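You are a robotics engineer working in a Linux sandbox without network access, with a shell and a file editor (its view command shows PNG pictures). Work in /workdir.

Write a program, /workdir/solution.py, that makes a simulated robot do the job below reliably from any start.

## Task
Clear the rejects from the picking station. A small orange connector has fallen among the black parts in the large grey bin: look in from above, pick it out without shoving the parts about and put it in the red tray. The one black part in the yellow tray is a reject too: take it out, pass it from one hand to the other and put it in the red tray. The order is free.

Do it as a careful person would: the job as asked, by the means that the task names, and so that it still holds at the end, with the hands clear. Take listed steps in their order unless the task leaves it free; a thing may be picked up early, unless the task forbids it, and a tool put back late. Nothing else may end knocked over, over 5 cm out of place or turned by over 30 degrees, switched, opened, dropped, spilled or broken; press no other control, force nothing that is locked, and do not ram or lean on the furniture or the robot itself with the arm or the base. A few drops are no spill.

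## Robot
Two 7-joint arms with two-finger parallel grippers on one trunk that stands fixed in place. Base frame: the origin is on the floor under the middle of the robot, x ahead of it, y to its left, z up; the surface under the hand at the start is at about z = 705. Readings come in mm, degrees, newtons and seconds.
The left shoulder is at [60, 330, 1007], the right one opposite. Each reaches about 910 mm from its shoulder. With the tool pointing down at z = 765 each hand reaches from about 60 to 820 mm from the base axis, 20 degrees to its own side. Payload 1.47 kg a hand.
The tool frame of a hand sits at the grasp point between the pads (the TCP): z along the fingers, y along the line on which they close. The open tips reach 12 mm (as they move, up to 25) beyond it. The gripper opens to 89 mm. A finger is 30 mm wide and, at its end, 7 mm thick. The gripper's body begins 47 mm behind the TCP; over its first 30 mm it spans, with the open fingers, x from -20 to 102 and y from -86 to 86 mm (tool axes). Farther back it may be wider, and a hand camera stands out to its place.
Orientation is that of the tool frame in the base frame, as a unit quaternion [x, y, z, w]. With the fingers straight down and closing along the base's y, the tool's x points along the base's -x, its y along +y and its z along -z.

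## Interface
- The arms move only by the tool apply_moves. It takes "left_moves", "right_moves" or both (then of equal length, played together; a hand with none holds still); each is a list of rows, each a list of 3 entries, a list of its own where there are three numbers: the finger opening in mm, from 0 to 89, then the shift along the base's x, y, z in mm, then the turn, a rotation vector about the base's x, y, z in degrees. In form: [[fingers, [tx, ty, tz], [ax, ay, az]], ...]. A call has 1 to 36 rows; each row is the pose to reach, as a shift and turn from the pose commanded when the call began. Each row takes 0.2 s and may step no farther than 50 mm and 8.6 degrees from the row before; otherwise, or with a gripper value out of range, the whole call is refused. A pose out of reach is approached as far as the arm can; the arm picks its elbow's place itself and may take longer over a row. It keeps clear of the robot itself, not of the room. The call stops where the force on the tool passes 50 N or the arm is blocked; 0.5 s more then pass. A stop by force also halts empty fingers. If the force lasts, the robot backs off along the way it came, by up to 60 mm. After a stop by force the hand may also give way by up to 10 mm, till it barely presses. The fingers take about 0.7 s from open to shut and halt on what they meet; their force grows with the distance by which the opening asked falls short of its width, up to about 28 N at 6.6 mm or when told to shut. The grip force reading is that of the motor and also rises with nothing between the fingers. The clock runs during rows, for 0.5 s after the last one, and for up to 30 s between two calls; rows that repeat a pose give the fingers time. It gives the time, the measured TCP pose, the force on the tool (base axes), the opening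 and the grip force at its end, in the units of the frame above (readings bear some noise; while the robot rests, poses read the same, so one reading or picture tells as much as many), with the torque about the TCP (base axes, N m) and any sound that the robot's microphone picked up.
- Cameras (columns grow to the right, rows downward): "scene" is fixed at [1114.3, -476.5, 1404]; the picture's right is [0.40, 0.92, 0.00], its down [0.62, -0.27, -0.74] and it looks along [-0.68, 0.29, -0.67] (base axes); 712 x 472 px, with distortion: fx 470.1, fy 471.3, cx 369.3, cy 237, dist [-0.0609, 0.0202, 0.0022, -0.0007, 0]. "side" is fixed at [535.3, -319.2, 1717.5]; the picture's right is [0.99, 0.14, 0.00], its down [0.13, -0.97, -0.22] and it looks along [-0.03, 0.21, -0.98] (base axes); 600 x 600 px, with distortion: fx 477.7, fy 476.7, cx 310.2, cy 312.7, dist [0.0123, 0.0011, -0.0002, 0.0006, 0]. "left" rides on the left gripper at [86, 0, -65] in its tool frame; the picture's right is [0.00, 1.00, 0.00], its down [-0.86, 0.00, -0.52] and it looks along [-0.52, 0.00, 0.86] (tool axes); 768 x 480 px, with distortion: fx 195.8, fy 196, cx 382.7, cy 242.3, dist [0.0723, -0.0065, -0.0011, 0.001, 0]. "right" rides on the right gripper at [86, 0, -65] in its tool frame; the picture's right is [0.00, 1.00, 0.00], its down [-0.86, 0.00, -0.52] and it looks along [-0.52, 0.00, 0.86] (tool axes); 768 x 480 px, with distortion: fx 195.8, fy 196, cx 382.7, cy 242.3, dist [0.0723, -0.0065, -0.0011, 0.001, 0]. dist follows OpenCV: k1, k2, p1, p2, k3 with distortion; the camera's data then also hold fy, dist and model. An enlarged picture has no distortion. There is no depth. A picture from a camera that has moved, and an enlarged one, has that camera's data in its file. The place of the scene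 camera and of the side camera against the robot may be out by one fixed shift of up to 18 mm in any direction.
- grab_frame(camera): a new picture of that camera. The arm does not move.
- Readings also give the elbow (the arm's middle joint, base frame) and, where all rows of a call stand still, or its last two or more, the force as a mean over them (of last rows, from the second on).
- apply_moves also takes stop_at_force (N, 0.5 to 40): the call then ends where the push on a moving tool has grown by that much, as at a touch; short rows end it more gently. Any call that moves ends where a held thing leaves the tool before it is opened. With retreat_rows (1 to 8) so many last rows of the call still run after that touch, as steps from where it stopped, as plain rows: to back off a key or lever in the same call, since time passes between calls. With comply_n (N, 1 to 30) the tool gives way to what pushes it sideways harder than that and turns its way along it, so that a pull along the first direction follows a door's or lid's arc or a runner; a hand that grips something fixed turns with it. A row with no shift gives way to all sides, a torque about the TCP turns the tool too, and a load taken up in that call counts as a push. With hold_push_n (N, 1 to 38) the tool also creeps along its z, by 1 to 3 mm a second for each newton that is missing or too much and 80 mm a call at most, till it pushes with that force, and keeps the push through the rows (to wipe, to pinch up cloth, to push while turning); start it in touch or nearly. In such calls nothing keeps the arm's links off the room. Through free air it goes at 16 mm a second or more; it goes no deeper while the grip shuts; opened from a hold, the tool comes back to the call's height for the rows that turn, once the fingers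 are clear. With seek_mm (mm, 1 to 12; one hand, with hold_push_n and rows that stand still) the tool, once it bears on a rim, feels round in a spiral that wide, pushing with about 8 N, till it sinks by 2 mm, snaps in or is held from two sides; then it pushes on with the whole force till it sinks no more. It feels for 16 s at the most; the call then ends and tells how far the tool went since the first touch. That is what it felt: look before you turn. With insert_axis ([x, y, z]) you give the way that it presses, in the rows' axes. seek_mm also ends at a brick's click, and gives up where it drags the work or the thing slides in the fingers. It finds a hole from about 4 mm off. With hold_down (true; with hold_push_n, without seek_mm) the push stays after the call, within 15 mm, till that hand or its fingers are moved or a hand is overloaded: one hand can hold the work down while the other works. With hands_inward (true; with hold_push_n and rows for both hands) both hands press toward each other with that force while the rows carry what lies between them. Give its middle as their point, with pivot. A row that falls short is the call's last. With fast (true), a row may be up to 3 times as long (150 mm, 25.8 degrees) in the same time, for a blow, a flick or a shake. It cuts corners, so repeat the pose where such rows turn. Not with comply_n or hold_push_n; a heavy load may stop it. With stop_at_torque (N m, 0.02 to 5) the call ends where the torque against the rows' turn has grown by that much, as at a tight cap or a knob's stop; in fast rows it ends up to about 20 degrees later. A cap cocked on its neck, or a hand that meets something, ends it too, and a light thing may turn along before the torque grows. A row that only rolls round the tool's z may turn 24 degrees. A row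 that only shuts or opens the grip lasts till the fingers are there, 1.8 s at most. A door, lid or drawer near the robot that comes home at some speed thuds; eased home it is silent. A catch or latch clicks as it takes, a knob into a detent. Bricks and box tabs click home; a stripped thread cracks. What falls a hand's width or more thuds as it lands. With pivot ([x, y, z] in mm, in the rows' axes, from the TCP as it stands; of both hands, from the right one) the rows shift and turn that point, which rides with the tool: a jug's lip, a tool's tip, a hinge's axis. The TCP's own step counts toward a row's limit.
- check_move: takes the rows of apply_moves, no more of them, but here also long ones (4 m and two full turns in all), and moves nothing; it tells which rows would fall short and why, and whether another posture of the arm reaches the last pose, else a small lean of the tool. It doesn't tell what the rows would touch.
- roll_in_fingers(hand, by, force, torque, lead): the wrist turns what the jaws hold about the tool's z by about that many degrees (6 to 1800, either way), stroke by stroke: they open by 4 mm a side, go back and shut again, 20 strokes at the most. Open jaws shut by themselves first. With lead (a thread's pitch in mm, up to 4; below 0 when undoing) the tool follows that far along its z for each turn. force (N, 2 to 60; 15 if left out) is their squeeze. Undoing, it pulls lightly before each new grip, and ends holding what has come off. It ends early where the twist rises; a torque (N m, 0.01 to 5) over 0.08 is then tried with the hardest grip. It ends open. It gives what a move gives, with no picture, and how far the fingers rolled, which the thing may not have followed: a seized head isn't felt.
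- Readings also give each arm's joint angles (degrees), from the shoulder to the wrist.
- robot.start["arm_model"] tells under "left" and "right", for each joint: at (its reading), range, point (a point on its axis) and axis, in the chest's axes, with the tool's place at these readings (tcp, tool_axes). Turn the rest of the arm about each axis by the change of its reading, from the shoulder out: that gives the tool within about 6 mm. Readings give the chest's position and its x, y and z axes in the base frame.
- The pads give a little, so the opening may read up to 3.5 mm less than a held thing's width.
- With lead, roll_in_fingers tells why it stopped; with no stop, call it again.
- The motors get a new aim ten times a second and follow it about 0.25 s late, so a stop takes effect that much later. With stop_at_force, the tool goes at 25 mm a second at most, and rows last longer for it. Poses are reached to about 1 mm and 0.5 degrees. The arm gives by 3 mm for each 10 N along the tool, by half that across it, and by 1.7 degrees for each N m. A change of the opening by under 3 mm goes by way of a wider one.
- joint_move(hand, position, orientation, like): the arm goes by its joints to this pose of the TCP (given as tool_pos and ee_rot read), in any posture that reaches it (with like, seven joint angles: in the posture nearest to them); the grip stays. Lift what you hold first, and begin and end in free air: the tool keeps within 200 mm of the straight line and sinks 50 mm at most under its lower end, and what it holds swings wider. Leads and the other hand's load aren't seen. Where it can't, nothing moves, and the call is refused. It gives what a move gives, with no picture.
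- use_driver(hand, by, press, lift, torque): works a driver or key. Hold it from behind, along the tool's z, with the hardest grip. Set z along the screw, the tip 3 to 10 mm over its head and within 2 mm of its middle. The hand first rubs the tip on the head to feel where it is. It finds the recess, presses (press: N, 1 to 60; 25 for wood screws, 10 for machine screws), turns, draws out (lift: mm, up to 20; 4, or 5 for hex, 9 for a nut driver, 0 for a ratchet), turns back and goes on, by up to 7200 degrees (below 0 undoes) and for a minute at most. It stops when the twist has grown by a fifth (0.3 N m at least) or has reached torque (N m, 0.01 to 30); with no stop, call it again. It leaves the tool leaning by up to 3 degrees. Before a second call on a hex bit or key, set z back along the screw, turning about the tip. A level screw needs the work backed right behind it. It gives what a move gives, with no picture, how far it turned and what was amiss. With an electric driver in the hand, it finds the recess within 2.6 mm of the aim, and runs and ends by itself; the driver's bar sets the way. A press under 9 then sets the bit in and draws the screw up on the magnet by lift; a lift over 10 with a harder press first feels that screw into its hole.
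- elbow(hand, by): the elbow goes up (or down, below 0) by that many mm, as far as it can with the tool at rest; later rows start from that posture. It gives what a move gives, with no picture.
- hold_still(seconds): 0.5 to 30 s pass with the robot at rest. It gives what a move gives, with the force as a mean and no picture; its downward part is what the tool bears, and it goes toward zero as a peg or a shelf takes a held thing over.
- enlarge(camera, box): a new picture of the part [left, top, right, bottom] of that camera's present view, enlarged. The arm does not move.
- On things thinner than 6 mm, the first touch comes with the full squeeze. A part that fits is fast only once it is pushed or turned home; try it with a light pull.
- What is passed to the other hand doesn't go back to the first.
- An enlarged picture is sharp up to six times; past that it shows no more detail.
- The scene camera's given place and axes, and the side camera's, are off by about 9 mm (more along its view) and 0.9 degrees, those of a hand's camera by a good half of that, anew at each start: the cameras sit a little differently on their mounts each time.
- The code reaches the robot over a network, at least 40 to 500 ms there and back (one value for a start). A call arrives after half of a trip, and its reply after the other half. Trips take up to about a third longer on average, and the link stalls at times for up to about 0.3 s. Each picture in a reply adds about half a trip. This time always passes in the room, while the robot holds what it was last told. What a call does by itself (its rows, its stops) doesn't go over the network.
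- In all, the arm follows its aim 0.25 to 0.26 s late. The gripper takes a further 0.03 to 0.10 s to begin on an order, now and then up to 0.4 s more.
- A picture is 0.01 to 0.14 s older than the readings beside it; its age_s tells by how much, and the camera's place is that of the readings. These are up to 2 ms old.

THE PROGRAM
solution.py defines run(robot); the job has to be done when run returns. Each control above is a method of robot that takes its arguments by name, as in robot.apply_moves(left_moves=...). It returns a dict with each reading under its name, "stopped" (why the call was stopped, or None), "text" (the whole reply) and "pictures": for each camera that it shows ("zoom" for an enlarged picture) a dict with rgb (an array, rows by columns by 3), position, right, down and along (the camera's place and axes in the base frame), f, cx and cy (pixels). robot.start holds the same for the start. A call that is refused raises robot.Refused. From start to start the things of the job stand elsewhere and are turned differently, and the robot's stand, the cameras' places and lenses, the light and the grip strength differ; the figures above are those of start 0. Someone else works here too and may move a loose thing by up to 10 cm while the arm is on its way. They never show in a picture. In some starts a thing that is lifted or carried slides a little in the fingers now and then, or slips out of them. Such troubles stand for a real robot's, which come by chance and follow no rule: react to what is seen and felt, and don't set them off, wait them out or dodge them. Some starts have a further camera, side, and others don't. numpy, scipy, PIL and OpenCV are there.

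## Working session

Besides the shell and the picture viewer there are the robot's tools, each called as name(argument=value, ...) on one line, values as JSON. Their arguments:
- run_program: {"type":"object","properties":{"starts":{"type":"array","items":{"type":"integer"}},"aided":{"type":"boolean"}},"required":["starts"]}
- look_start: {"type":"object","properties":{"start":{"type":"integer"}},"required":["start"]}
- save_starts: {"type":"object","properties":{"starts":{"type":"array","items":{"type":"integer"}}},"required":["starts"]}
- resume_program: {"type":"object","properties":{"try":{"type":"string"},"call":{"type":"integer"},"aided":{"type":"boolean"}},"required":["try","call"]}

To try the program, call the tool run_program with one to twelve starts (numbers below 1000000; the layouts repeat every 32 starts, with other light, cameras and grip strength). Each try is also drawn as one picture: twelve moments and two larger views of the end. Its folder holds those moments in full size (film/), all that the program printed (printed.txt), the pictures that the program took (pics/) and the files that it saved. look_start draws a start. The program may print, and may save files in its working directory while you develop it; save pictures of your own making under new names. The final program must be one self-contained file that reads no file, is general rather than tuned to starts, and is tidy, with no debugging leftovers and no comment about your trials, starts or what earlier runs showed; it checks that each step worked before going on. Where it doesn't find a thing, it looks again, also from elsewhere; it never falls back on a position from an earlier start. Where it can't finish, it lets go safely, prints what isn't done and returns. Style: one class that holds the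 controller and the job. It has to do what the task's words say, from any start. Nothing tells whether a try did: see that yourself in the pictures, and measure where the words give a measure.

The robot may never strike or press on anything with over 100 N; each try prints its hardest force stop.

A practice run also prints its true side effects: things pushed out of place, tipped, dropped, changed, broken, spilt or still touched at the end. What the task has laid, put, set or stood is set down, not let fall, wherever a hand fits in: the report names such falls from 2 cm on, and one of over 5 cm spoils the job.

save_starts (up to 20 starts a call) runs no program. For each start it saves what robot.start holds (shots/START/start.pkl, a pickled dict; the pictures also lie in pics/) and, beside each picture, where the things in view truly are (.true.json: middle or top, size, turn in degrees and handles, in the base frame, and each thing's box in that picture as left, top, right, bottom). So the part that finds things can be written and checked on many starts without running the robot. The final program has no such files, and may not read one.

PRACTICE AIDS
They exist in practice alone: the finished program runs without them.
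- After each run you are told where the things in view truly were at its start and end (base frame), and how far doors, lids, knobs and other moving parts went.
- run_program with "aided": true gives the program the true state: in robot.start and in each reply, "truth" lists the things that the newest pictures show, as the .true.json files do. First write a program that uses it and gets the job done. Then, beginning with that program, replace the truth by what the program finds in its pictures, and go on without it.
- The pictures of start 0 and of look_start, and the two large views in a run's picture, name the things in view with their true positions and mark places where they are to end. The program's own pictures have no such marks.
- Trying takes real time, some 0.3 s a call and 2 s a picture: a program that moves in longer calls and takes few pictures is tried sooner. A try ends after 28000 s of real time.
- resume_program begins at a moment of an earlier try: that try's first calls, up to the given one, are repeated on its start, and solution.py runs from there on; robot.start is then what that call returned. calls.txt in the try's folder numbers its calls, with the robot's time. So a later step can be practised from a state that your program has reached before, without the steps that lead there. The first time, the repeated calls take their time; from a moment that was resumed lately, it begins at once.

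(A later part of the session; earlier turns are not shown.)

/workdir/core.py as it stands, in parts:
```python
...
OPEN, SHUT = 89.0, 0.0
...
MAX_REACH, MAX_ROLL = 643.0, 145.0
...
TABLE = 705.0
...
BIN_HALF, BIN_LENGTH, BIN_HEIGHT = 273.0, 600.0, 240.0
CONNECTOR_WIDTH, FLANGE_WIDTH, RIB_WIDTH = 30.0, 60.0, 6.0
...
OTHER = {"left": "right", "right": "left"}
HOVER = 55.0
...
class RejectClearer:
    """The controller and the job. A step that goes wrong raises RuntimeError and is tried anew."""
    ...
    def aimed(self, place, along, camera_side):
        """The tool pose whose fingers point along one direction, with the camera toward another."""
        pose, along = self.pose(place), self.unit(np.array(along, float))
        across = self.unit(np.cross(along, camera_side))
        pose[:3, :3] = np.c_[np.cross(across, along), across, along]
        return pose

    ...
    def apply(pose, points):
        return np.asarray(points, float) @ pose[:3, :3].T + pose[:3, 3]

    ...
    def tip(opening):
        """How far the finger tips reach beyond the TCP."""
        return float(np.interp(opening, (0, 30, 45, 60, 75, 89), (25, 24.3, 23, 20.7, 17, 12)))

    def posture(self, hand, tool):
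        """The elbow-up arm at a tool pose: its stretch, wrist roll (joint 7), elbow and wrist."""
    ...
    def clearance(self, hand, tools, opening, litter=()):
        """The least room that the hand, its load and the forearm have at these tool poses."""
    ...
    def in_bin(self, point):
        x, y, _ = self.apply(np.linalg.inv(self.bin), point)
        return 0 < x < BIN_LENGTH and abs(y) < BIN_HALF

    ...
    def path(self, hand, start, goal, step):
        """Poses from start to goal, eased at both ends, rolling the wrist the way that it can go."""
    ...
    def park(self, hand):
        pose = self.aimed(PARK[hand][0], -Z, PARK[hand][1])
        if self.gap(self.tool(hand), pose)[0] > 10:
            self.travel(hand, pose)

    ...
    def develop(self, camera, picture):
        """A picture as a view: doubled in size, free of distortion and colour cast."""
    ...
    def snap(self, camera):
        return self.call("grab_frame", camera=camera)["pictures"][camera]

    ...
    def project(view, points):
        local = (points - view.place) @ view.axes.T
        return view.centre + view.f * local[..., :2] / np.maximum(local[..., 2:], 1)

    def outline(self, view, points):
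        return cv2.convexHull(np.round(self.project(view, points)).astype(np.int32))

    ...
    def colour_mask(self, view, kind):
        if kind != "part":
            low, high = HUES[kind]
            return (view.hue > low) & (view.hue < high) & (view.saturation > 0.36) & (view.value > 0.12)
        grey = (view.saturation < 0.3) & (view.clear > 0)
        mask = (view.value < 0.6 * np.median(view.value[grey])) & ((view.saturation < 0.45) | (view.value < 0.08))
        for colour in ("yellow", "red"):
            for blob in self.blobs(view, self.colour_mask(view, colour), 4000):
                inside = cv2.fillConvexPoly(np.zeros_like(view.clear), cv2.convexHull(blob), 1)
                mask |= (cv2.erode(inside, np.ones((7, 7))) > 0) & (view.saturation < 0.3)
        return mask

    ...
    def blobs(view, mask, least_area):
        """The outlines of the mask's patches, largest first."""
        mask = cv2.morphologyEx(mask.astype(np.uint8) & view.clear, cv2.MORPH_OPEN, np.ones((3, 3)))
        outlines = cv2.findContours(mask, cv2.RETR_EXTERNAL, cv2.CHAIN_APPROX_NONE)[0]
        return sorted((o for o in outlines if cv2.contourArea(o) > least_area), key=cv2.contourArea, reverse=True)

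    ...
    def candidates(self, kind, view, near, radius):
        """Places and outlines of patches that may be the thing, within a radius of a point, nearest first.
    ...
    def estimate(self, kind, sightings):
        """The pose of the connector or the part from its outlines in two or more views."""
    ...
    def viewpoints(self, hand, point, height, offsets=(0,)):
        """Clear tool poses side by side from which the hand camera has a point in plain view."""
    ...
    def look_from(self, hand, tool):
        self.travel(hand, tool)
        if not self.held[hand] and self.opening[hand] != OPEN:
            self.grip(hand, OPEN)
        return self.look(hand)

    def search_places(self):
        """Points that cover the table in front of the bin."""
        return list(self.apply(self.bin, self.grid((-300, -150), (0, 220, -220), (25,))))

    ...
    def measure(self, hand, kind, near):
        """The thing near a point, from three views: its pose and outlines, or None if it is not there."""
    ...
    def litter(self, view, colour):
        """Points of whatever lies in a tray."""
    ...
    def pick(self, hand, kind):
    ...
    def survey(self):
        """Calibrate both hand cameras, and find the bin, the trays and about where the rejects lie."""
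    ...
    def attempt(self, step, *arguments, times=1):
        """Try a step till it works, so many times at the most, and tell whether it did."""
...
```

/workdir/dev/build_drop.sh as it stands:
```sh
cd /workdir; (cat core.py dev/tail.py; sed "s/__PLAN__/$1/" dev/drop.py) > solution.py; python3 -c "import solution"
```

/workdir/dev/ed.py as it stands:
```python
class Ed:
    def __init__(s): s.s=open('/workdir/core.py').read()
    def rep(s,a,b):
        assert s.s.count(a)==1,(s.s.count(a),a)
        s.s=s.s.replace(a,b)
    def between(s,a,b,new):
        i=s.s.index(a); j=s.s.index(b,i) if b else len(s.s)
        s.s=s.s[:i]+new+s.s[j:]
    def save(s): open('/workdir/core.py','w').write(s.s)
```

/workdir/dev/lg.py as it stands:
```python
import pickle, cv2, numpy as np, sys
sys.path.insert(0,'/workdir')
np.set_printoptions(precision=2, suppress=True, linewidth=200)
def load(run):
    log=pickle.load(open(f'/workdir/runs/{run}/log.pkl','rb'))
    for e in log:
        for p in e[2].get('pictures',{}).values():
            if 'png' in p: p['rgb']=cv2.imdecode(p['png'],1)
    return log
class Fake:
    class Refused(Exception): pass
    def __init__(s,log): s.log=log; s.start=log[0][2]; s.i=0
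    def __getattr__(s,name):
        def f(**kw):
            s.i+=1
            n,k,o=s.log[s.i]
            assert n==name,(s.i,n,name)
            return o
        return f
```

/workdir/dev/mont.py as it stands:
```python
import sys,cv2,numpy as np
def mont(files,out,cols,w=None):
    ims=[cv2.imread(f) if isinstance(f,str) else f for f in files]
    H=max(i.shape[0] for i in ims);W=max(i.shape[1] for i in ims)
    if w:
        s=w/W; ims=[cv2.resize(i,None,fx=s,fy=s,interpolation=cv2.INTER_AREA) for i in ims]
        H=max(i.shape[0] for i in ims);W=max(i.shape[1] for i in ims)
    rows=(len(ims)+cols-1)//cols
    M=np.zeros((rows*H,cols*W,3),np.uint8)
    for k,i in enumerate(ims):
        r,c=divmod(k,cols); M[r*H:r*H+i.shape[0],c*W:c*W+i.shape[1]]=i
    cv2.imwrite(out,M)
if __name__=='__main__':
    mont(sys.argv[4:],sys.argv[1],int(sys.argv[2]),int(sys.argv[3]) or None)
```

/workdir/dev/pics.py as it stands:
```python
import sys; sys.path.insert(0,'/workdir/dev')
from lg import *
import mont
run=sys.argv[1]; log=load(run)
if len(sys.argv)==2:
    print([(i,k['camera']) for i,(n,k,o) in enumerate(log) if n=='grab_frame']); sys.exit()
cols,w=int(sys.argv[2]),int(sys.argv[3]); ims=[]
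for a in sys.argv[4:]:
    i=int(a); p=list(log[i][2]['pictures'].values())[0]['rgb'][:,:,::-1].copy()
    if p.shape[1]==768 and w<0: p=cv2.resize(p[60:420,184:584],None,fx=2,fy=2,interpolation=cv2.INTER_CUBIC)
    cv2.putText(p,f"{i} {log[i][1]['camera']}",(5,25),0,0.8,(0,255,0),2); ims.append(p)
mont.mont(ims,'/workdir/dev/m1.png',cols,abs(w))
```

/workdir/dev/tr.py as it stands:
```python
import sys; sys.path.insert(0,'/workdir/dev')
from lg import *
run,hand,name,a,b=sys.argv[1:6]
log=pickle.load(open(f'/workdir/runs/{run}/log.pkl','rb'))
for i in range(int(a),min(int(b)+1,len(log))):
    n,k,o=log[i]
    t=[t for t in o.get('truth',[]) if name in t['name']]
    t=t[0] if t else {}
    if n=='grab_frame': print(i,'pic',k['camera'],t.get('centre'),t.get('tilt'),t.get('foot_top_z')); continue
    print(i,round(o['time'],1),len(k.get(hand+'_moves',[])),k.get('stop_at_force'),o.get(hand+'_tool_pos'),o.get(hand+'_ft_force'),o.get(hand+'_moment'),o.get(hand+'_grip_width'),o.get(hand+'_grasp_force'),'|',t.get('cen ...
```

```bash
cd /workdir; cat > dev/t_fit.py <<'EOF'
import sys; sys.path.insert(0,'/workdir/dev')
from lg import *
import core, mont
run,kind=sys.argv[1:3]; log=load(run); f=Fake(log); job=core.RejectClearer(f)
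job.survey()
S=[]; ims=[]
name={'part':'cracked','connector':'orange'}[kind]
for i in map(int,sys.argv[3:]):
    job.state.update(log[i-1][2]); cam=log[i][1]['camera']; p=log[i][2]['pictures'][cam]; v=job.develop(cam,p)
    t=[t for t in log[i][2]['truth'] if name in t['name']][0]; near=np.array(t['centre'],float)
    c=job.candidates(kind,v,near,130); S+=[(v,px) for _,px in c[:1]]; print(i,len(c))
print({k:t[k] for k in t if k in('centre','tilt','foot_top_z','turn','axes')})
pose,err=job.estimate(kind,S); print(pose[:3,3],pose[:3,2],err)
for v,px in S:
    im=cv2.cvtColor(np.dstack([v.hue%360,v.saturation,np.clip(v.value,0,1)**0.7]).astype(np.float32),cv2.COLOR_HSV2BGR); im=(np.clip(im,0,1)*255).astype(np.uint8)
    cv2.polylines(im,[job.outline(v,job.apply(pose,job.shapes[kind]))],True,(255,0,255),1)
    for q in px: im[int(q[1]),int(q[0])]=(0,255,0)
    c=px.mean(0).astype(int); x0=int(np.clip(c[0]-110,0,1536-220)); y0=int(np.clip(c[1]-110,0,960-220))
    ims.append(cv2.resize(im[y0:y0+220,x0:x0+220],(400,400),interpolation=cv2.INTER_CUBIC))
cv2.imwrite('dev/m1.png',np.hstack(ims))
EOF
python3 dev/pics.py 011_start69 | cut -c1-330; python3 dev/t_fit.py 011_start69 part 57 59 61; python3 dev/tr.py 011_start53 right cracked 89 95 | cut -c1-170
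```

```text
[(2, 'left'), (4, 'left'), (7, 'right'), (9, 'right'), (11, 'right'), (13, 'right'), (15, 'right'), (17, 'right'), (23, 'right'), (25, 'right'), (32, 'right'), (35, 'left'), (37, 'left'), (39, 'left'), (41, 'left'), (49, 'left'), (51, 'left'), (53, 'left'), (55, 'left'), (57, 'left'), (59, 'left'), (61, 'left'), (63, 'left'), (6
57 1
59 1
61 2
{'centre': [536.0, -107.0, 737.0], 'tilt': 71, 'foot_top_z': [699.0, 774.0]}
[ 538.74 -108.92  729.98] [ 0.52 -0.85  0.07] 1.5859371683623666
89 199.8 6 None [417.3, -278.4, 766.7] [-0.1, -0.1, -0.5] [-0.01, 0.03, -0.01] 21.6 0.1 | [416.0, -277.0, 729.0] 0 [709.0, 749.0]  
90 201.5 3 None [417.2, -278.4, 766.7] [-0.5, -0.3, 0.6] [-0.03, 0.02, 0.03] 6.4 20.4 | [417.0, -277.0, 729.0] 0 [709.0, 749.0]  
91 203.4 6 None [417.1, -278.5, 770.4] [-0.7, 0.2, 0.3] [0.02, -0.01, -0.01] 6.4 20.6 | [418.0, -277.0, 733.0] 0 [713.0, 753.0]  
92 206.3 11 4 [384.4, -267.3, 770.8] [-0.5, 0.0, -0.3] [-0.02, 0.02, 0.02] 6.4 21.1 | [385.0, -266.0, 733.0] 0 [713.0, 753.0]  
93 208.3 7 2.5 [384.0, -266.6, 766.7] [-0.1, -0.4, 0.0] [-0.01, -0.02, -0.03] 6.4 20.2 | [384.0, -265.0, 729.0] 0 [709.0, 749.0] stopped in row 6 (right hand): the force 
94 209.8 3 None [384.0, -266.6, 766.7] [0.8, -0.4, 0.7] [-0.01, 0.01, 0.02] 18.0 0.0 | [384.0, -265.0, 729.0] 0 [709.0, 749.0]  
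95 212.8 11 None [384.2, -266.6, 836.8] [0.2, 0.1, 0.2] [0.02, -0.02, -0.03] 18.0 0.0 | [384.0, -265.0, 729.0] 0 [709.0, 749.0]  
```

View /workdir/dev/m1.png

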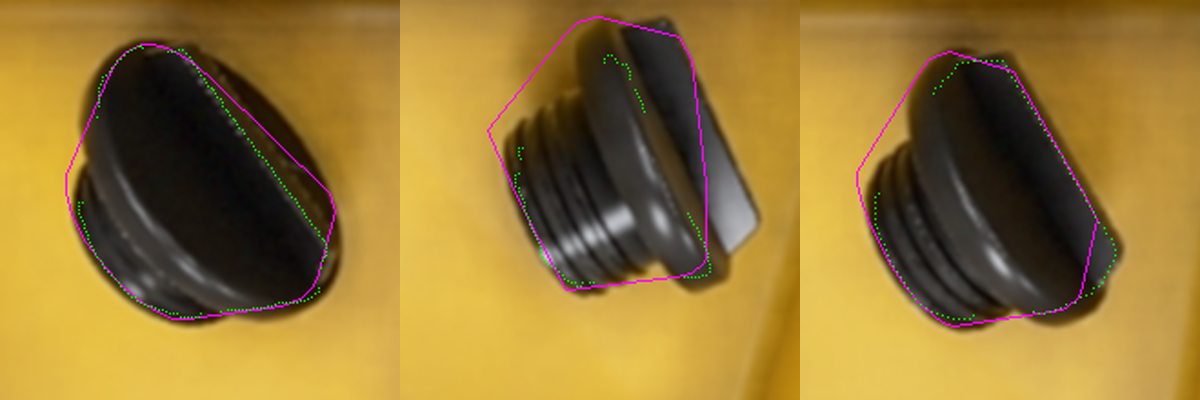

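```bash
cd /workdir; cp core.py dev/core_v3.py; cat > dev/t_all.py <<'EOF'
import sys,glob,re; sys.path.insert(0,'/workdir/dev')
from lg import *
src=open('/workdir/core.py').read()
def variant(th):
    ns={}; exec(src.replace("mask |= (cv2.erode(inside, np.ones((7, 7))) > 0) & (view.saturation < 0.3)",
      f"inside = cv2.erode(inside, np.ones((7, 7))) > 0; mask |= inside & ((view.saturation < 0.3) | (view.value < {th} * np.median(view.value[inside])))"),ns); return ns['RejectClearer']
V=[variant(t) for t in (0,0.25,0.33,0.42)]
for run in sys.argv[1:]:
    log=load(run); notes=open(f'/workdir/runs/{run}/notes.txt').read()
    f=Fake(log); job=V[0](f); job.survey()
    for m in re.finditer(r'\[(\d+) \d+s\] located part \[(.*?)\]',notes):
        i=int(m[1]); est=np.array(m[2].split(),float)
        t=[t for t in log[i][2]['truth'] if 'cracked' in t['name']]
        if not t or np.linalg.norm(est-t[0]['centre'])>30: continue
        t=t[0]; idx=[j for j in range(i+1) if log[j][0]=='grab_frame'][-3:]; out=[]
        for C in V:
            job.__class__=C; S=[]
            for j in idx:
                job.state.update(log[j-1][2]); cam=log[j][1]['camera']; v=job.develop(cam,log[j][2]['pictures'][cam])
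                S+=[(v,px) for _,px in job.candidates('part',v,est,130)[:1]]
            if len(S)<2: out.append('none'); continue
            pose,err=job.estimate('part',S); d=job.apply(pose,[0,0,-6])-t['centre']
            out.append(f"{np.round(d).astype(int)} {np.degrees(np.arccos(pose[2,2])):.0f} {err:.2f}")
        print(run[4:],i,t['tilt'],' | '.join(out),flush=True)
EOF
python3 dev/t_all.py 011_start69 011_start53 011_start51 011_start52 011_start64 011_start65 011_start66 011_start70 010_start43 010_start48 010_start49 010_start50 010_start41 010_start46
```

```text
start69 39 0 [0 1 0] 5 0.27 | [0 1 1] 3 0.18 | [0 1 1] 1 0.16 | [0 1 2] 1 0.21
start69 61 71 [ 0  3 -7] 86 1.59 | [ 0  1 -5] 73 0.92 | [ 0  1 -4] 70 0.72 | [ 0  1 -3] 68 0.56
start53 39 0 [-3  1 -2] 5 0.38 | [-3  1 -1] 4 0.25 | [-3  1  0] 2 0.21 | [-3  1  0] 1 0.20
start53 60 0 [-1 -1  2] 2 0.45 | [-1 -1  1] 1 0.56 | [-2 -1  1] 2 0.78 | [-1 -1  6] 16 1.40
start53 72 0 [-1  1  1] 1 0.39 | [-1  1  1] 2 0.55 | [-1  1  2] 2 0.79 | [-1  1  1] 3 0.87
start53 84 0 [-1  1  1] 1 0.38 | [-1  1  1] 1 0.38 | [-1  1  2] 2 0.61 | [-1  1  2] 3 0.89
start53 102 0 [ 0 -2  0] 1 0.32 | [ 0 -2  0] 1 0.32 | [ 0 -2  0] 1 0.34 | [ 0 -2  0] 1 0.38
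start51 40 0 [-3  2 -2] 6 0.33 | [-2  2 -1] 5 0.30 | [-2  2 -1] 3 0.25 | [-2  2  0] 0 0.17
start51 63 0 [ 1 -4 -1] 2 0.34 | [ 1 -4 -1] 2 0.34 | [ 1 -4 -1] 2 0.34 | [ 1 -4 -1] 2 0.34
start52 65 0 [-1  0 -1] 3 0.35 | [-1  0  0] 3 0.26 | [-1  0  1] 1 0.23 | [-1  0  1] 1 0.24
start64 184 0 [-2  1 -1] 4 0.42 | [-2  1  0] 3 0.34 | [-2  1  1] 1 0.32 | [-2  1  1] 2 0.35
start65 53 0 [-1 -1  0] 5 0.35 | [-1 -1  0] 4 0.28 | [-1 -1  1] 3 0.23 | [-1 -1  1] 1 0.21
start66 56 0 [-1 -1 -1] 7 0.48 | [-1 -1  0] 6 0.41 | [-1 -1  0] 4 0.37 | [-1 -1  1] 1 0.32
start70 53 0 [-3 -2 -2] 5 0.53 | [-2 -2 -2] 4 0.50 | [-2 -2 -1] 3 0.44 | [-2 -2 -1] 0 0.39
start43 40 0 [ 0  0 -2] 6 0.38 | [ 0  0 -1] 5 0.33 | [ 0  0 -1] 5 0.26 | [0 0 0] 1 0.20
start43 53 0 [-1  0 -2] 6 0.36 | [-1  0 -1] 5 0.31 | [ 0  0 -1] 4 0.25 | [0 0 0] 1 0.21
start48 41 0 [0 0 0] 5 0.29 | [0 0 1] 2 0.19 | [0 0 1] 1 0.19 | [0 0 2] 2 0.24
start48 50 0 [0 0 0] 5 0.31 | [0 0 1] 2 0.23 | [0 0 2] 1 0.25 | [0 0 2] 3 0.32
start48 63 0 [-1  0  0] 5 0.29 | [-1  0  1] 2 0.21 | [0 0 2] 1 0.20 | [-1  0  2] 3 0.29
start49 41 0 [ 0 -1  0] 4 0.32 | [ 0 -1  1] 4 0.25 | [ 0 -1  1] 2 0.23 | [ 0 -1  2] 1 0.22
start49 54 0 [-1  0 -1] 4 0.28 | [0 0 0] 3 0.21 | [0 0 1] 2 0.16 | [0 0 1] 1 0.21
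start50 56 0 [ 0  1 -1] 4 0.49 | [ 0  1 -1] 5 0.49 | [0 1 0] 3 0.48 | [0 1 1] 2 0.43
start41 79 0 [ 0  0 -1] 5 0.34 | [0 0 0] 3 0.23 | [0 0 1] 1 0.21 | [0 0 2] 2 0.25
start46 58 0 [ 0  2 -1] 5 0.40 | [0 2 0] 6 0.29 | [0 2 0] 5 0.23 | [0 2 1] 2 0.19
```

```bash
cd /workdir; cmp core.py dev/core_v3.py && echo same; grep -n "def \|self.locate\|search_places" core.py | sed -n 30,90p
```

```text
same
300:    def over_bin(self, point, sideways=0.0):
306:    def travel(self, hand, goal):
310:        def ways_out(tool):
331:    def park(self, hand):
338:    def develop(self, camera, picture):
366:    def mask_hand(self, view):
380:    def snap(self, camera):
383:    def look(self, camera):
387:    def project(view, points):
391:    def outline(self, view, points):
395:    def at_height(view, pixels, height):
402:    def sample(image, pixels, outside=np.nan):
405:    def calibrate(self, hand, pictures):
421:        def contrast(shifts, spread):
437:    def find_bin(self, view):
445:        def contrast(places, yaw):
459:    def colour_mask(self, view, kind):
472:    def blobs(view, mask, least_area):
478:    def rim_pixels(self, view, blob):
486:    def sides(corners, pixels):
493:    def beyond(self, corners, pixels):
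496:    def sharpen(self, view, pixels):
504:    def misfit(self, kind, pose, sightings):
510:    def fit(self, kind, guess, sightings, slack):
512:        def moved(change):
519:            def residuals(x):
526:    def find_tray(self, colour, view):
542:    def tray_in_place(self, colour, view):
552:    def candidates(self, kind, view, near, radius):
571:    def estimate(self, kind, sightings):
594:    def viewpoints(self, hand, point, height, offsets=(0,)):
608:    def look_from(self, hand, tool):
614:    def search_places(self):
618:    def see_tray(self, hand, colour):
621:        for place in known + self.search_places():
634:    def measure(self, hand, kind, near):
655:    def locate(self, hand, kind):
658:        places = sorted(self.search_places() + [self.apply(self.bin, [150, 0, 100])] * (kind == "connector"),
675:    def litter(self, view, colour):
685:    def rib_direction(self, part):
689:        def edges(yaw):
698:    def connector_grasps(self, connector):
711:    def part_grasps(self, part):
729:    def plan_grasp(self, hand, thing):
758:    def correction(self, hand, thing):
773:    def take(self, hand, kind, pose, width):
783:    def release(self, hand):
789:    def pick(self, hand, kind):
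791:        thing = self.locate(hand, kind)
811:    def draw_off_wall(self, hand):
820:    def plan_hand_over(self):
838:    def hand_over(self):
858:    def plan_place(self, hand, colour, litter):
885:    def place(self, hand, colour):
902:    def let_go(self):
913:    def survey(self):
943:    def deliver(self, kind):
952:    def clear(self, kind):
966:    def attempt(self, step, *arguments, times=1):
976:    def run(self):
987:def run(robot):
```

```bash
cd /workdir; cat > /tmp/e.py <<'EOF'
import sys; sys.path.insert(0,'/workdir/dev')
from ed import Ed
e=Ed()
e.rep("ROUNDS = 8","ROUNDS = 10")
# obstacles
e.rep("((-142, half + 88, 0), (-42, half + 200, 1500)),","((-142, half + 88, 0), (BIN_LENGTH, half + 900, 1500)),")
e.rep("    def tray_under(self, point):",'''    def on_table(self, point):
        """Tell whether a point lies over the free table in front of the bin, away from the frame and the devices."""
        x, y, _ = self.apply(np.linalg.inv(self.bin), point)
        return -500 < x < 0 and -BIN_HALF - 70 < y < BIN_HALF + (260 if x < -240 else 80)

    def tray_under(self, point):''')
# mask
e.between('        for colour in ("yellow", "red"):\n            for blob in self.blobs(view, self.colour_mask(view, colour), 4000):','        return mask\n','''        for colour, darkest_shade in (("yellow", 0.38), ("red", 0.2)):
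            for blob in self.blobs(view, self.colour_mask(view, colour), 4000):
                hull = cv2.fillConvexPoly(np.zeros_like(view.clear), cv2.convexHull(blob), 1)
                dark = view.value < darkest_shade * np.median(view.value[hull > 0])
                mask |= (cv2.erode(hull, np.ones((7, 7))) > 0) & (dark | (view.saturation < 0.3))
''')
e.rep('''            if kind == "part" and (in_bin or self.tray_under(place) == "blue"):
                continue
''','''            if not (in_bin or self.on_table(place)) or kind == "part" and (in_bin or self.tray_under(place) == "blue"):
                continue
''')
e.rep('''        if error > 1.3 or pose[2, 3] < TABLE:
''','''        if error > 1.5 or not 0 < pose[2, 3] - TABLE < (BIN_HEIGHT if self.in_bin(pose[:3, 3]) else 70):
''')
e.between("    def locate(self, hand, kind):","    def litter(",'''    def search(self, kind):
        """Look all over the table, and in the bin for the connector; yield the places where the thing may lie."""
        near, found = self.last_seen[kind], []
        places = self.search_places() + [self.apply(self.bin, HEAP)] * (kind == "connector")
        for place in sorted(places, key=lambda place: np.linalg.norm((place - near)[:2])):
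            tool = self.viewpoints("right", place, 330)[0]
            if self.clearance("right", [tool], OPEN) < 10:
                continue
            self.park("left")
            for spot, _ in self.candidates(kind, self.look_from("right", tool), place, 330):
                if all(np.linalg.norm(spot - other) > 40 for other in found):
                    found.append(spot)
                    yield spot

    def locate(self, kind):
        """Measure the thing where it was last seen, or else search for it; give the hand to take it, and the thing.

        The left hand takes the part, unless that has been passed already or lies beyond its reach.
        """
        for spot in itertools.chain([self.last_seen[kind]], self.search(kind)):
            stretch = self.posture("left", self.aimed([*spot[:2], TABLE + 30], -Z, X)).stretch
            left = kind == "part" and not self.passed and (stretch < MAX_REACH - 10 or self.tray_under(spot) == "yellow")
            hand = "left" if left else "right"
            self.park(OTHER[hand])
            thing = self.measure(hand, kind, spot)
            if thing:
                return hand, thing
        raise RuntimeError(f"the {kind} was not found")

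''')
e.rep('''    def pick(self, hand, kind):
        self.park(OTHER[hand])
        thing = self.locate(hand, kind)
''','''    def pick(self, kind):
        hand, thing = self.locate(kind)
''')
e.rep('''        heap = self.apply(self.bin, [150, 0, 100])
''','''        heap = self.apply(self.bin, HEAP)
''')
e.rep("CONNECTOR_WIDTH, FLANGE_WIDTH, RIB_WIDTH =","HEAP = (150.0, 0.0, 100.0)\nCONNECTOR_WIDTH, FLANGE_WIDTH, RIB_WIDTH =")
e.between("        for heading, lean in itertools.product(headings, range(-50","        if axis[2] > 0.9 and",'''        for heading, lean, depth in itertools.product(headings, range(-50, 51, 10) if lying else (0, -20, 20), (22, 16)):
            across = self.pose(turn=heading * Z)[:3, 0]
            along = self.pose(turn=lean * across)[:3, :3] @ -Z
            tool = self.aimed(middle + (depth - self.tip(FLANGE_WIDTH)) * along, along, np.cross(across, along))
            cost = 12 * (1 - abs(axis @ along)) + 10 * abs(axis @ across) + (22 - depth) / 2
            yield tool, FLANGE_WIDTH, (8, 5, 3), cost + (0 if lying else abs(lean) / 3)
''')
e.rep("(HOVER if short > 9 else 2)","(HOVER if short > 11 else 2)")
e.rep("            if short > 9:","            if short > 11:")
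e.rep("(body.min() + body.max()) / 2, -4])","(body.min() + body.max()) / 2, -1])")
e.between('            if self.held["right"]:\n                self.attempt(self.deliver, kind)','        self.attempt(self.let_go, times=2)','''            load = self.held["right"]
            if load and (load.kind == "connector" or self.passed):
                self.attempt(self.deliver, load.kind)
            elif load:
                self.attempt(self.place, "right", "yellow")
            elif not self.held["left"]:
                self.attempt(self.pick, kind)
            elif not self.attempt(self.hand_over) and self.held["left"]:
                self.attempt(self.place, "left", "yellow")
''')
e.save()
EOF
python3 /tmp/e.py; python3 - <<'EOF'
import sys; sys.path.insert(0,'/workdir/dev')
from lg import *
import core
# where do the parked / start hands stand relative to the enlarged obstacle?
import glob
for run in ['011_start69','011_start68','010_start49','010_start42']:
    log=load(run); f=Fake(log); job=core.RejectClearer(f); job.survey()
    print(run, job.bin[:3,3], 'park', job.clearance('left',[job.tool('left')],89).round(), 'views', job.clearance('left',job.viewpoints('left',job.last_seen['part'],210,(-50,50,0)),89).round(),
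      [job.clearance('right',job.viewpoints('right',p,330),89).round() for p in job.search_places()])
log=load('011_start68'); f=Fake(log); job=core.RejectClearer(f); job.survey()
for i in range(47,72):
    if log[i][0]=='grab_frame':
        job.state.update(log[i-1][2]); cam=log[i][1]['camera']; v=job.develop(cam,log[i][2]['pictures'][cam])
        print(i,cam,v.place,[p[:2].round().tolist() for p,_ in job.candidates('part',v,np.array([400,-200,730.]),900)])
EOF
```

```text
011_start69 [ 703.53 -337.63  705.  ] park 100.0 views 29.0 [np.float64(218.0), np.float64(143.0), np.float64(218.0), np.float64(106.0), np.float64(74.0), np.float64(110.0)]
011_start68 [ 702.25 -244.22  705.  ] park 103.0 views 29.0 [np.float64(218.0), np.float64(143.0), np.float64(233.0), np.float64(106.0), np.float64(92.0), np.float64(106.0)]
010_start49 [ 699.6 -383.4  705. ] park 94.0 views 40.0 [np.float64(218.0), np.float64(143.0), np.float64(221.0), np.float64(106.0), np.float64(74.0), np.float64(110.0)]
010_start42 [ 702.94 -330.98  705.  ] park 108.0 views 43.0 [np.float64(219.0), np.float64(143.0), np.float64(239.0), np.float64(106.0), np.float64(92.0), np.float64(110.0)]
49 left [323.1  -99.57 911.98] []
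51 left [408.91 -49.17 911.87] [[412.0, 8.0]]
53 left [366.51 -74.87 915.27] []
55 left [ 368.3   -72.57 1031.68] [[411.0, 6.0]]
57 left [382.2  -50.26 910.28] [[410.0, 4.0]]
59 left [472.01   0.13 911.47] []
61 left [428.69 -23.77 913.88] []
63 left [ 418.22  -51.37 1032.57] []
65 left [ 420.4  -272.97 1032.57] []
67 left [ 571.8   -55.27 1031.37] []
69 left [404.2   58.34 909.98] []
71 left [491.41 104.43 914.17] []
```

```bash
cd /workdir; cat > dev/t_mask.py <<'EOF'
import sys; sys.path.insert(0,'/workdir/dev')
from lg import *
import core
log=load(sys.argv[1]); f=Fake(log); job=core.RejectClearer(f); job.survey(); ims=[]
for i in map(int,sys.argv[2:]):
    job.state.update(log[i-1][2]); cam=log[i][1]['camera']; v=job.develop(cam,log[i][2]['pictures'][cam])
    im=cv2.cvtColor(np.dstack([v.hue%360,v.saturation,np.clip(v.value,0,1)**0.7]).astype(np.float32),cv2.COLOR_HSV2BGR); im=(np.clip(im,0,1)*255).astype(np.uint8)
    cv2.drawContours(im,job.blobs(v,job.colour_mask(v,'part'),200),-1,(0,255,0),1)
    for p,px in job.candidates('part',v,np.array([400,-200,730.]),900): cv2.circle(im,tuple(px.mean(0).astype(int)),60,(255,0,255),2)
    ims.append(cv2.resize(im,(960,600),interpolation=cv2.INTER_AREA))
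cv2.imwrite('dev/m1.png',np.vstack(ims))
EOF
python3 dev/t_mask.py 011_start68 55 65
```

```text
(no output)
```

View /workdir/dev/m1.png

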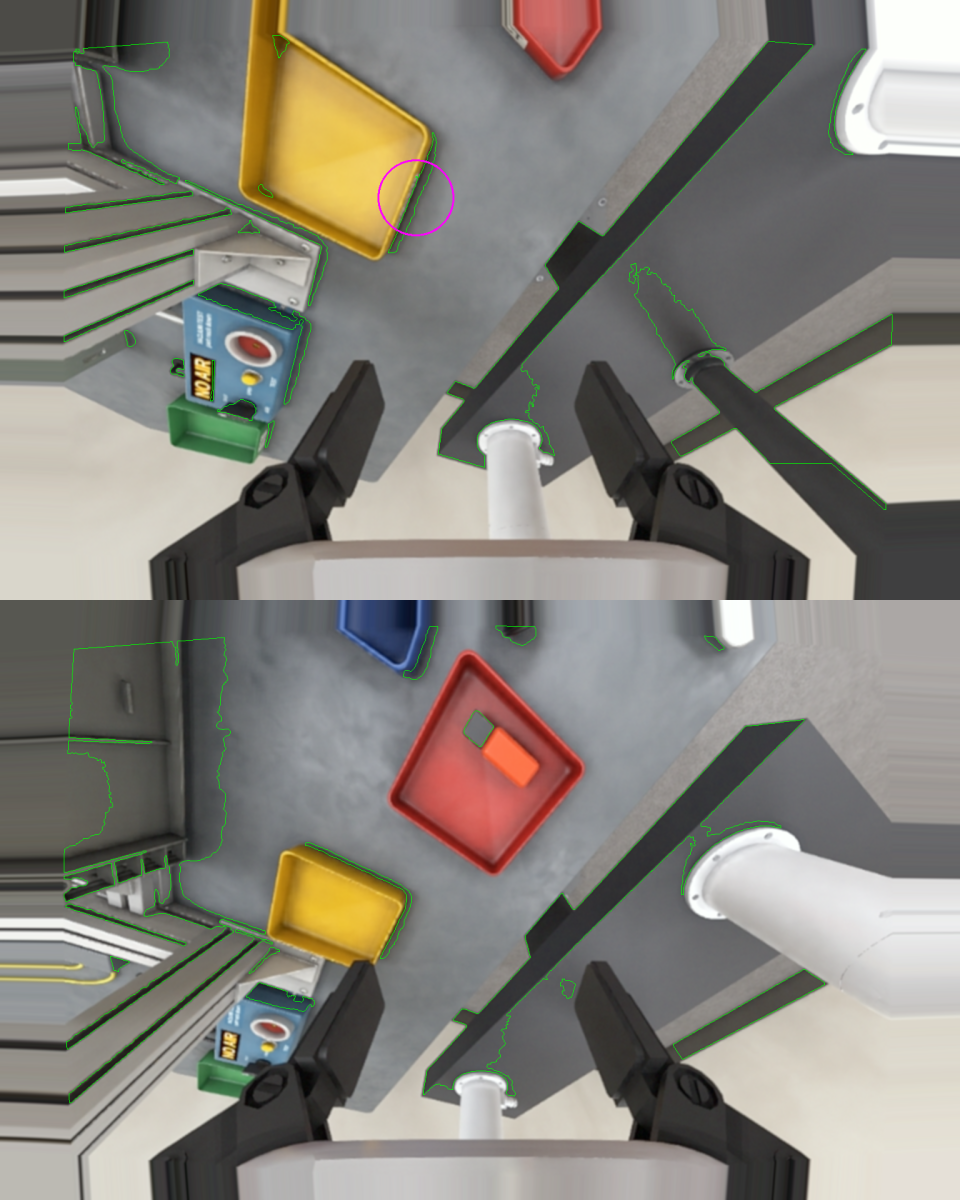

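```bash
cd /workdir; cat > dev/t_mask2.py <<'EOF'
import sys; sys.path.insert(0,'/workdir/dev')
from lg import *
import core
log=load('011_start68'); f=Fake(log); job=core.RejectClearer(f); job.survey(); ims=[]
P=np.array([448,-394,733.]); best=[]
for i,(n,k,o) in enumerate(log):
    if n=='grab_frame' and i>47:
        p=o['pictures'][k['camera']]; d=P-p['position']; z=d@p['along']; u=d@p['right']/z; w=d@p['down']/z
        if z>0 and abs(u)<1.3 and -0.95<w<0.3: best.append((np.linalg.norm(d),i))
print(sorted(best)[:6])
for _,i in sorted(best)[:3]:
    job.state.update(log[i-1][2]); cam=log[i][1]['camera']; v=job.develop(cam,log[i][2]['pictures'][cam])
    med=np.median(v.value[(v.saturation<0.3)&(v.clear>0)]); c=job.project(v,P).astype(int); x0=max(c[0]-90,0); y0=max(c[1]-90,0)
    val=v.value[y0:y0+180,x0:x0+180]; big=cv2.resize(val,(400,400),interpolation=cv2.INTER_CUBIC)
    im=cv2.cvtColor((np.clip(big/med/1.5,0,1)*255).astype(np.uint8),cv2.COLOR_GRAY2BGR)
    for th,col in((0.6,(0,255,0)),(0.45,(0,255,255)),(0.33,(0,0,255))):
        cv2.drawContours(im,cv2.findContours((big<th*med).astype(np.uint8),cv2.RETR_EXTERNAL,cv2.CHAIN_APPROX_NONE)[0],-1,col,1)
    print(i,med,np.percentile(val,[1,5,50])); ims.append(im)
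cv2.imwrite('dev/m1.png',np.hstack(ims))
EOF
python3 dev/t_mask2.py
```

```text
[(np.float64(269.5920807442236), 133), (np.float64(363.3715591512357), 155), (np.float64(372.05871848405855), 141), (np.float64(396.05783668550225), 147), (np.float64(410.1598956504646), 145), (np.float64(498.4902907780653), 139)]
133 0.38162482 [0.01 0.03 0.17]
155 0.35623163 [0.02 0.04 0.35]
141 0.35062885 [0.03 0.06 0.39]
```

View /workdir/dev/m1.png

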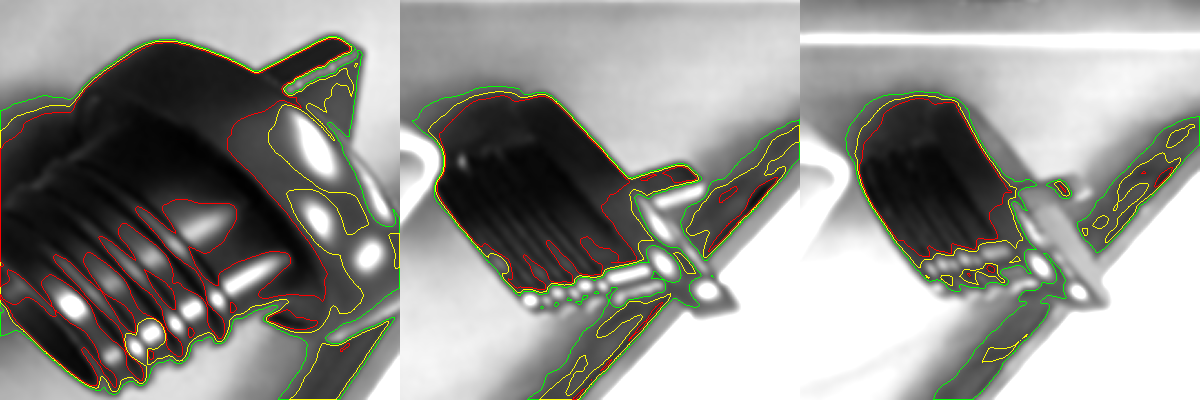

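```bash
cd /workdir; cat > /tmp/e.py <<'EOF'
import sys; sys.path.insert(0,'/workdir/dev')
from ed import Ed
e=Ed()
e.rep("mask = (view.value < 0.6 * np.median(view.value[grey]))","mask = (view.value < 0.38 * np.median(view.value[grey]))")
e.rep('''        least, most = {"connector": (600, 6000), "part": (1100, 9000)}[kind]
''','''        thinnest, least, most = {"connector": (15, 600, 6000), "part": (28, 1100, 9000)}[kind]
''')
e.rep('''            if np.linalg.norm(middle - near[:2]) < radius and least < size[0] * size[1] < most and len(pixels) > 20:
''','''            sized = min(size) > thinnest and least < size[0] * size[1] < most and len(pixels) > 20
            if sized and np.linalg.norm(middle - near[:2]) < radius:
''')
e.rep("if error > 1.5 or not","if error > 2 or not")
e.rep("yield tool, FLANGE_WIDTH, (8, 5, 3), cost + (0 if lying else abs(lean) / 3)","yield tool, FLANGE_WIDTH, (12, 8, 5) if lying else (8, 5, 3), cost + (0 if lying else abs(lean) / 3)")
e.save()
EOF
python3 /tmp/e.py; sed -i "s/    def __init__(s, r):\n        s.r = r; s.start = r.start; s.Refused = r.Refused; s.count/&/" dev/drop.py; sh dev/build_drop.sh '[("part","left",14,28), ("part","left",20,28), ("part","right",1,7)]'; tail -1 solution.py
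```

```text
    _run(d)
```

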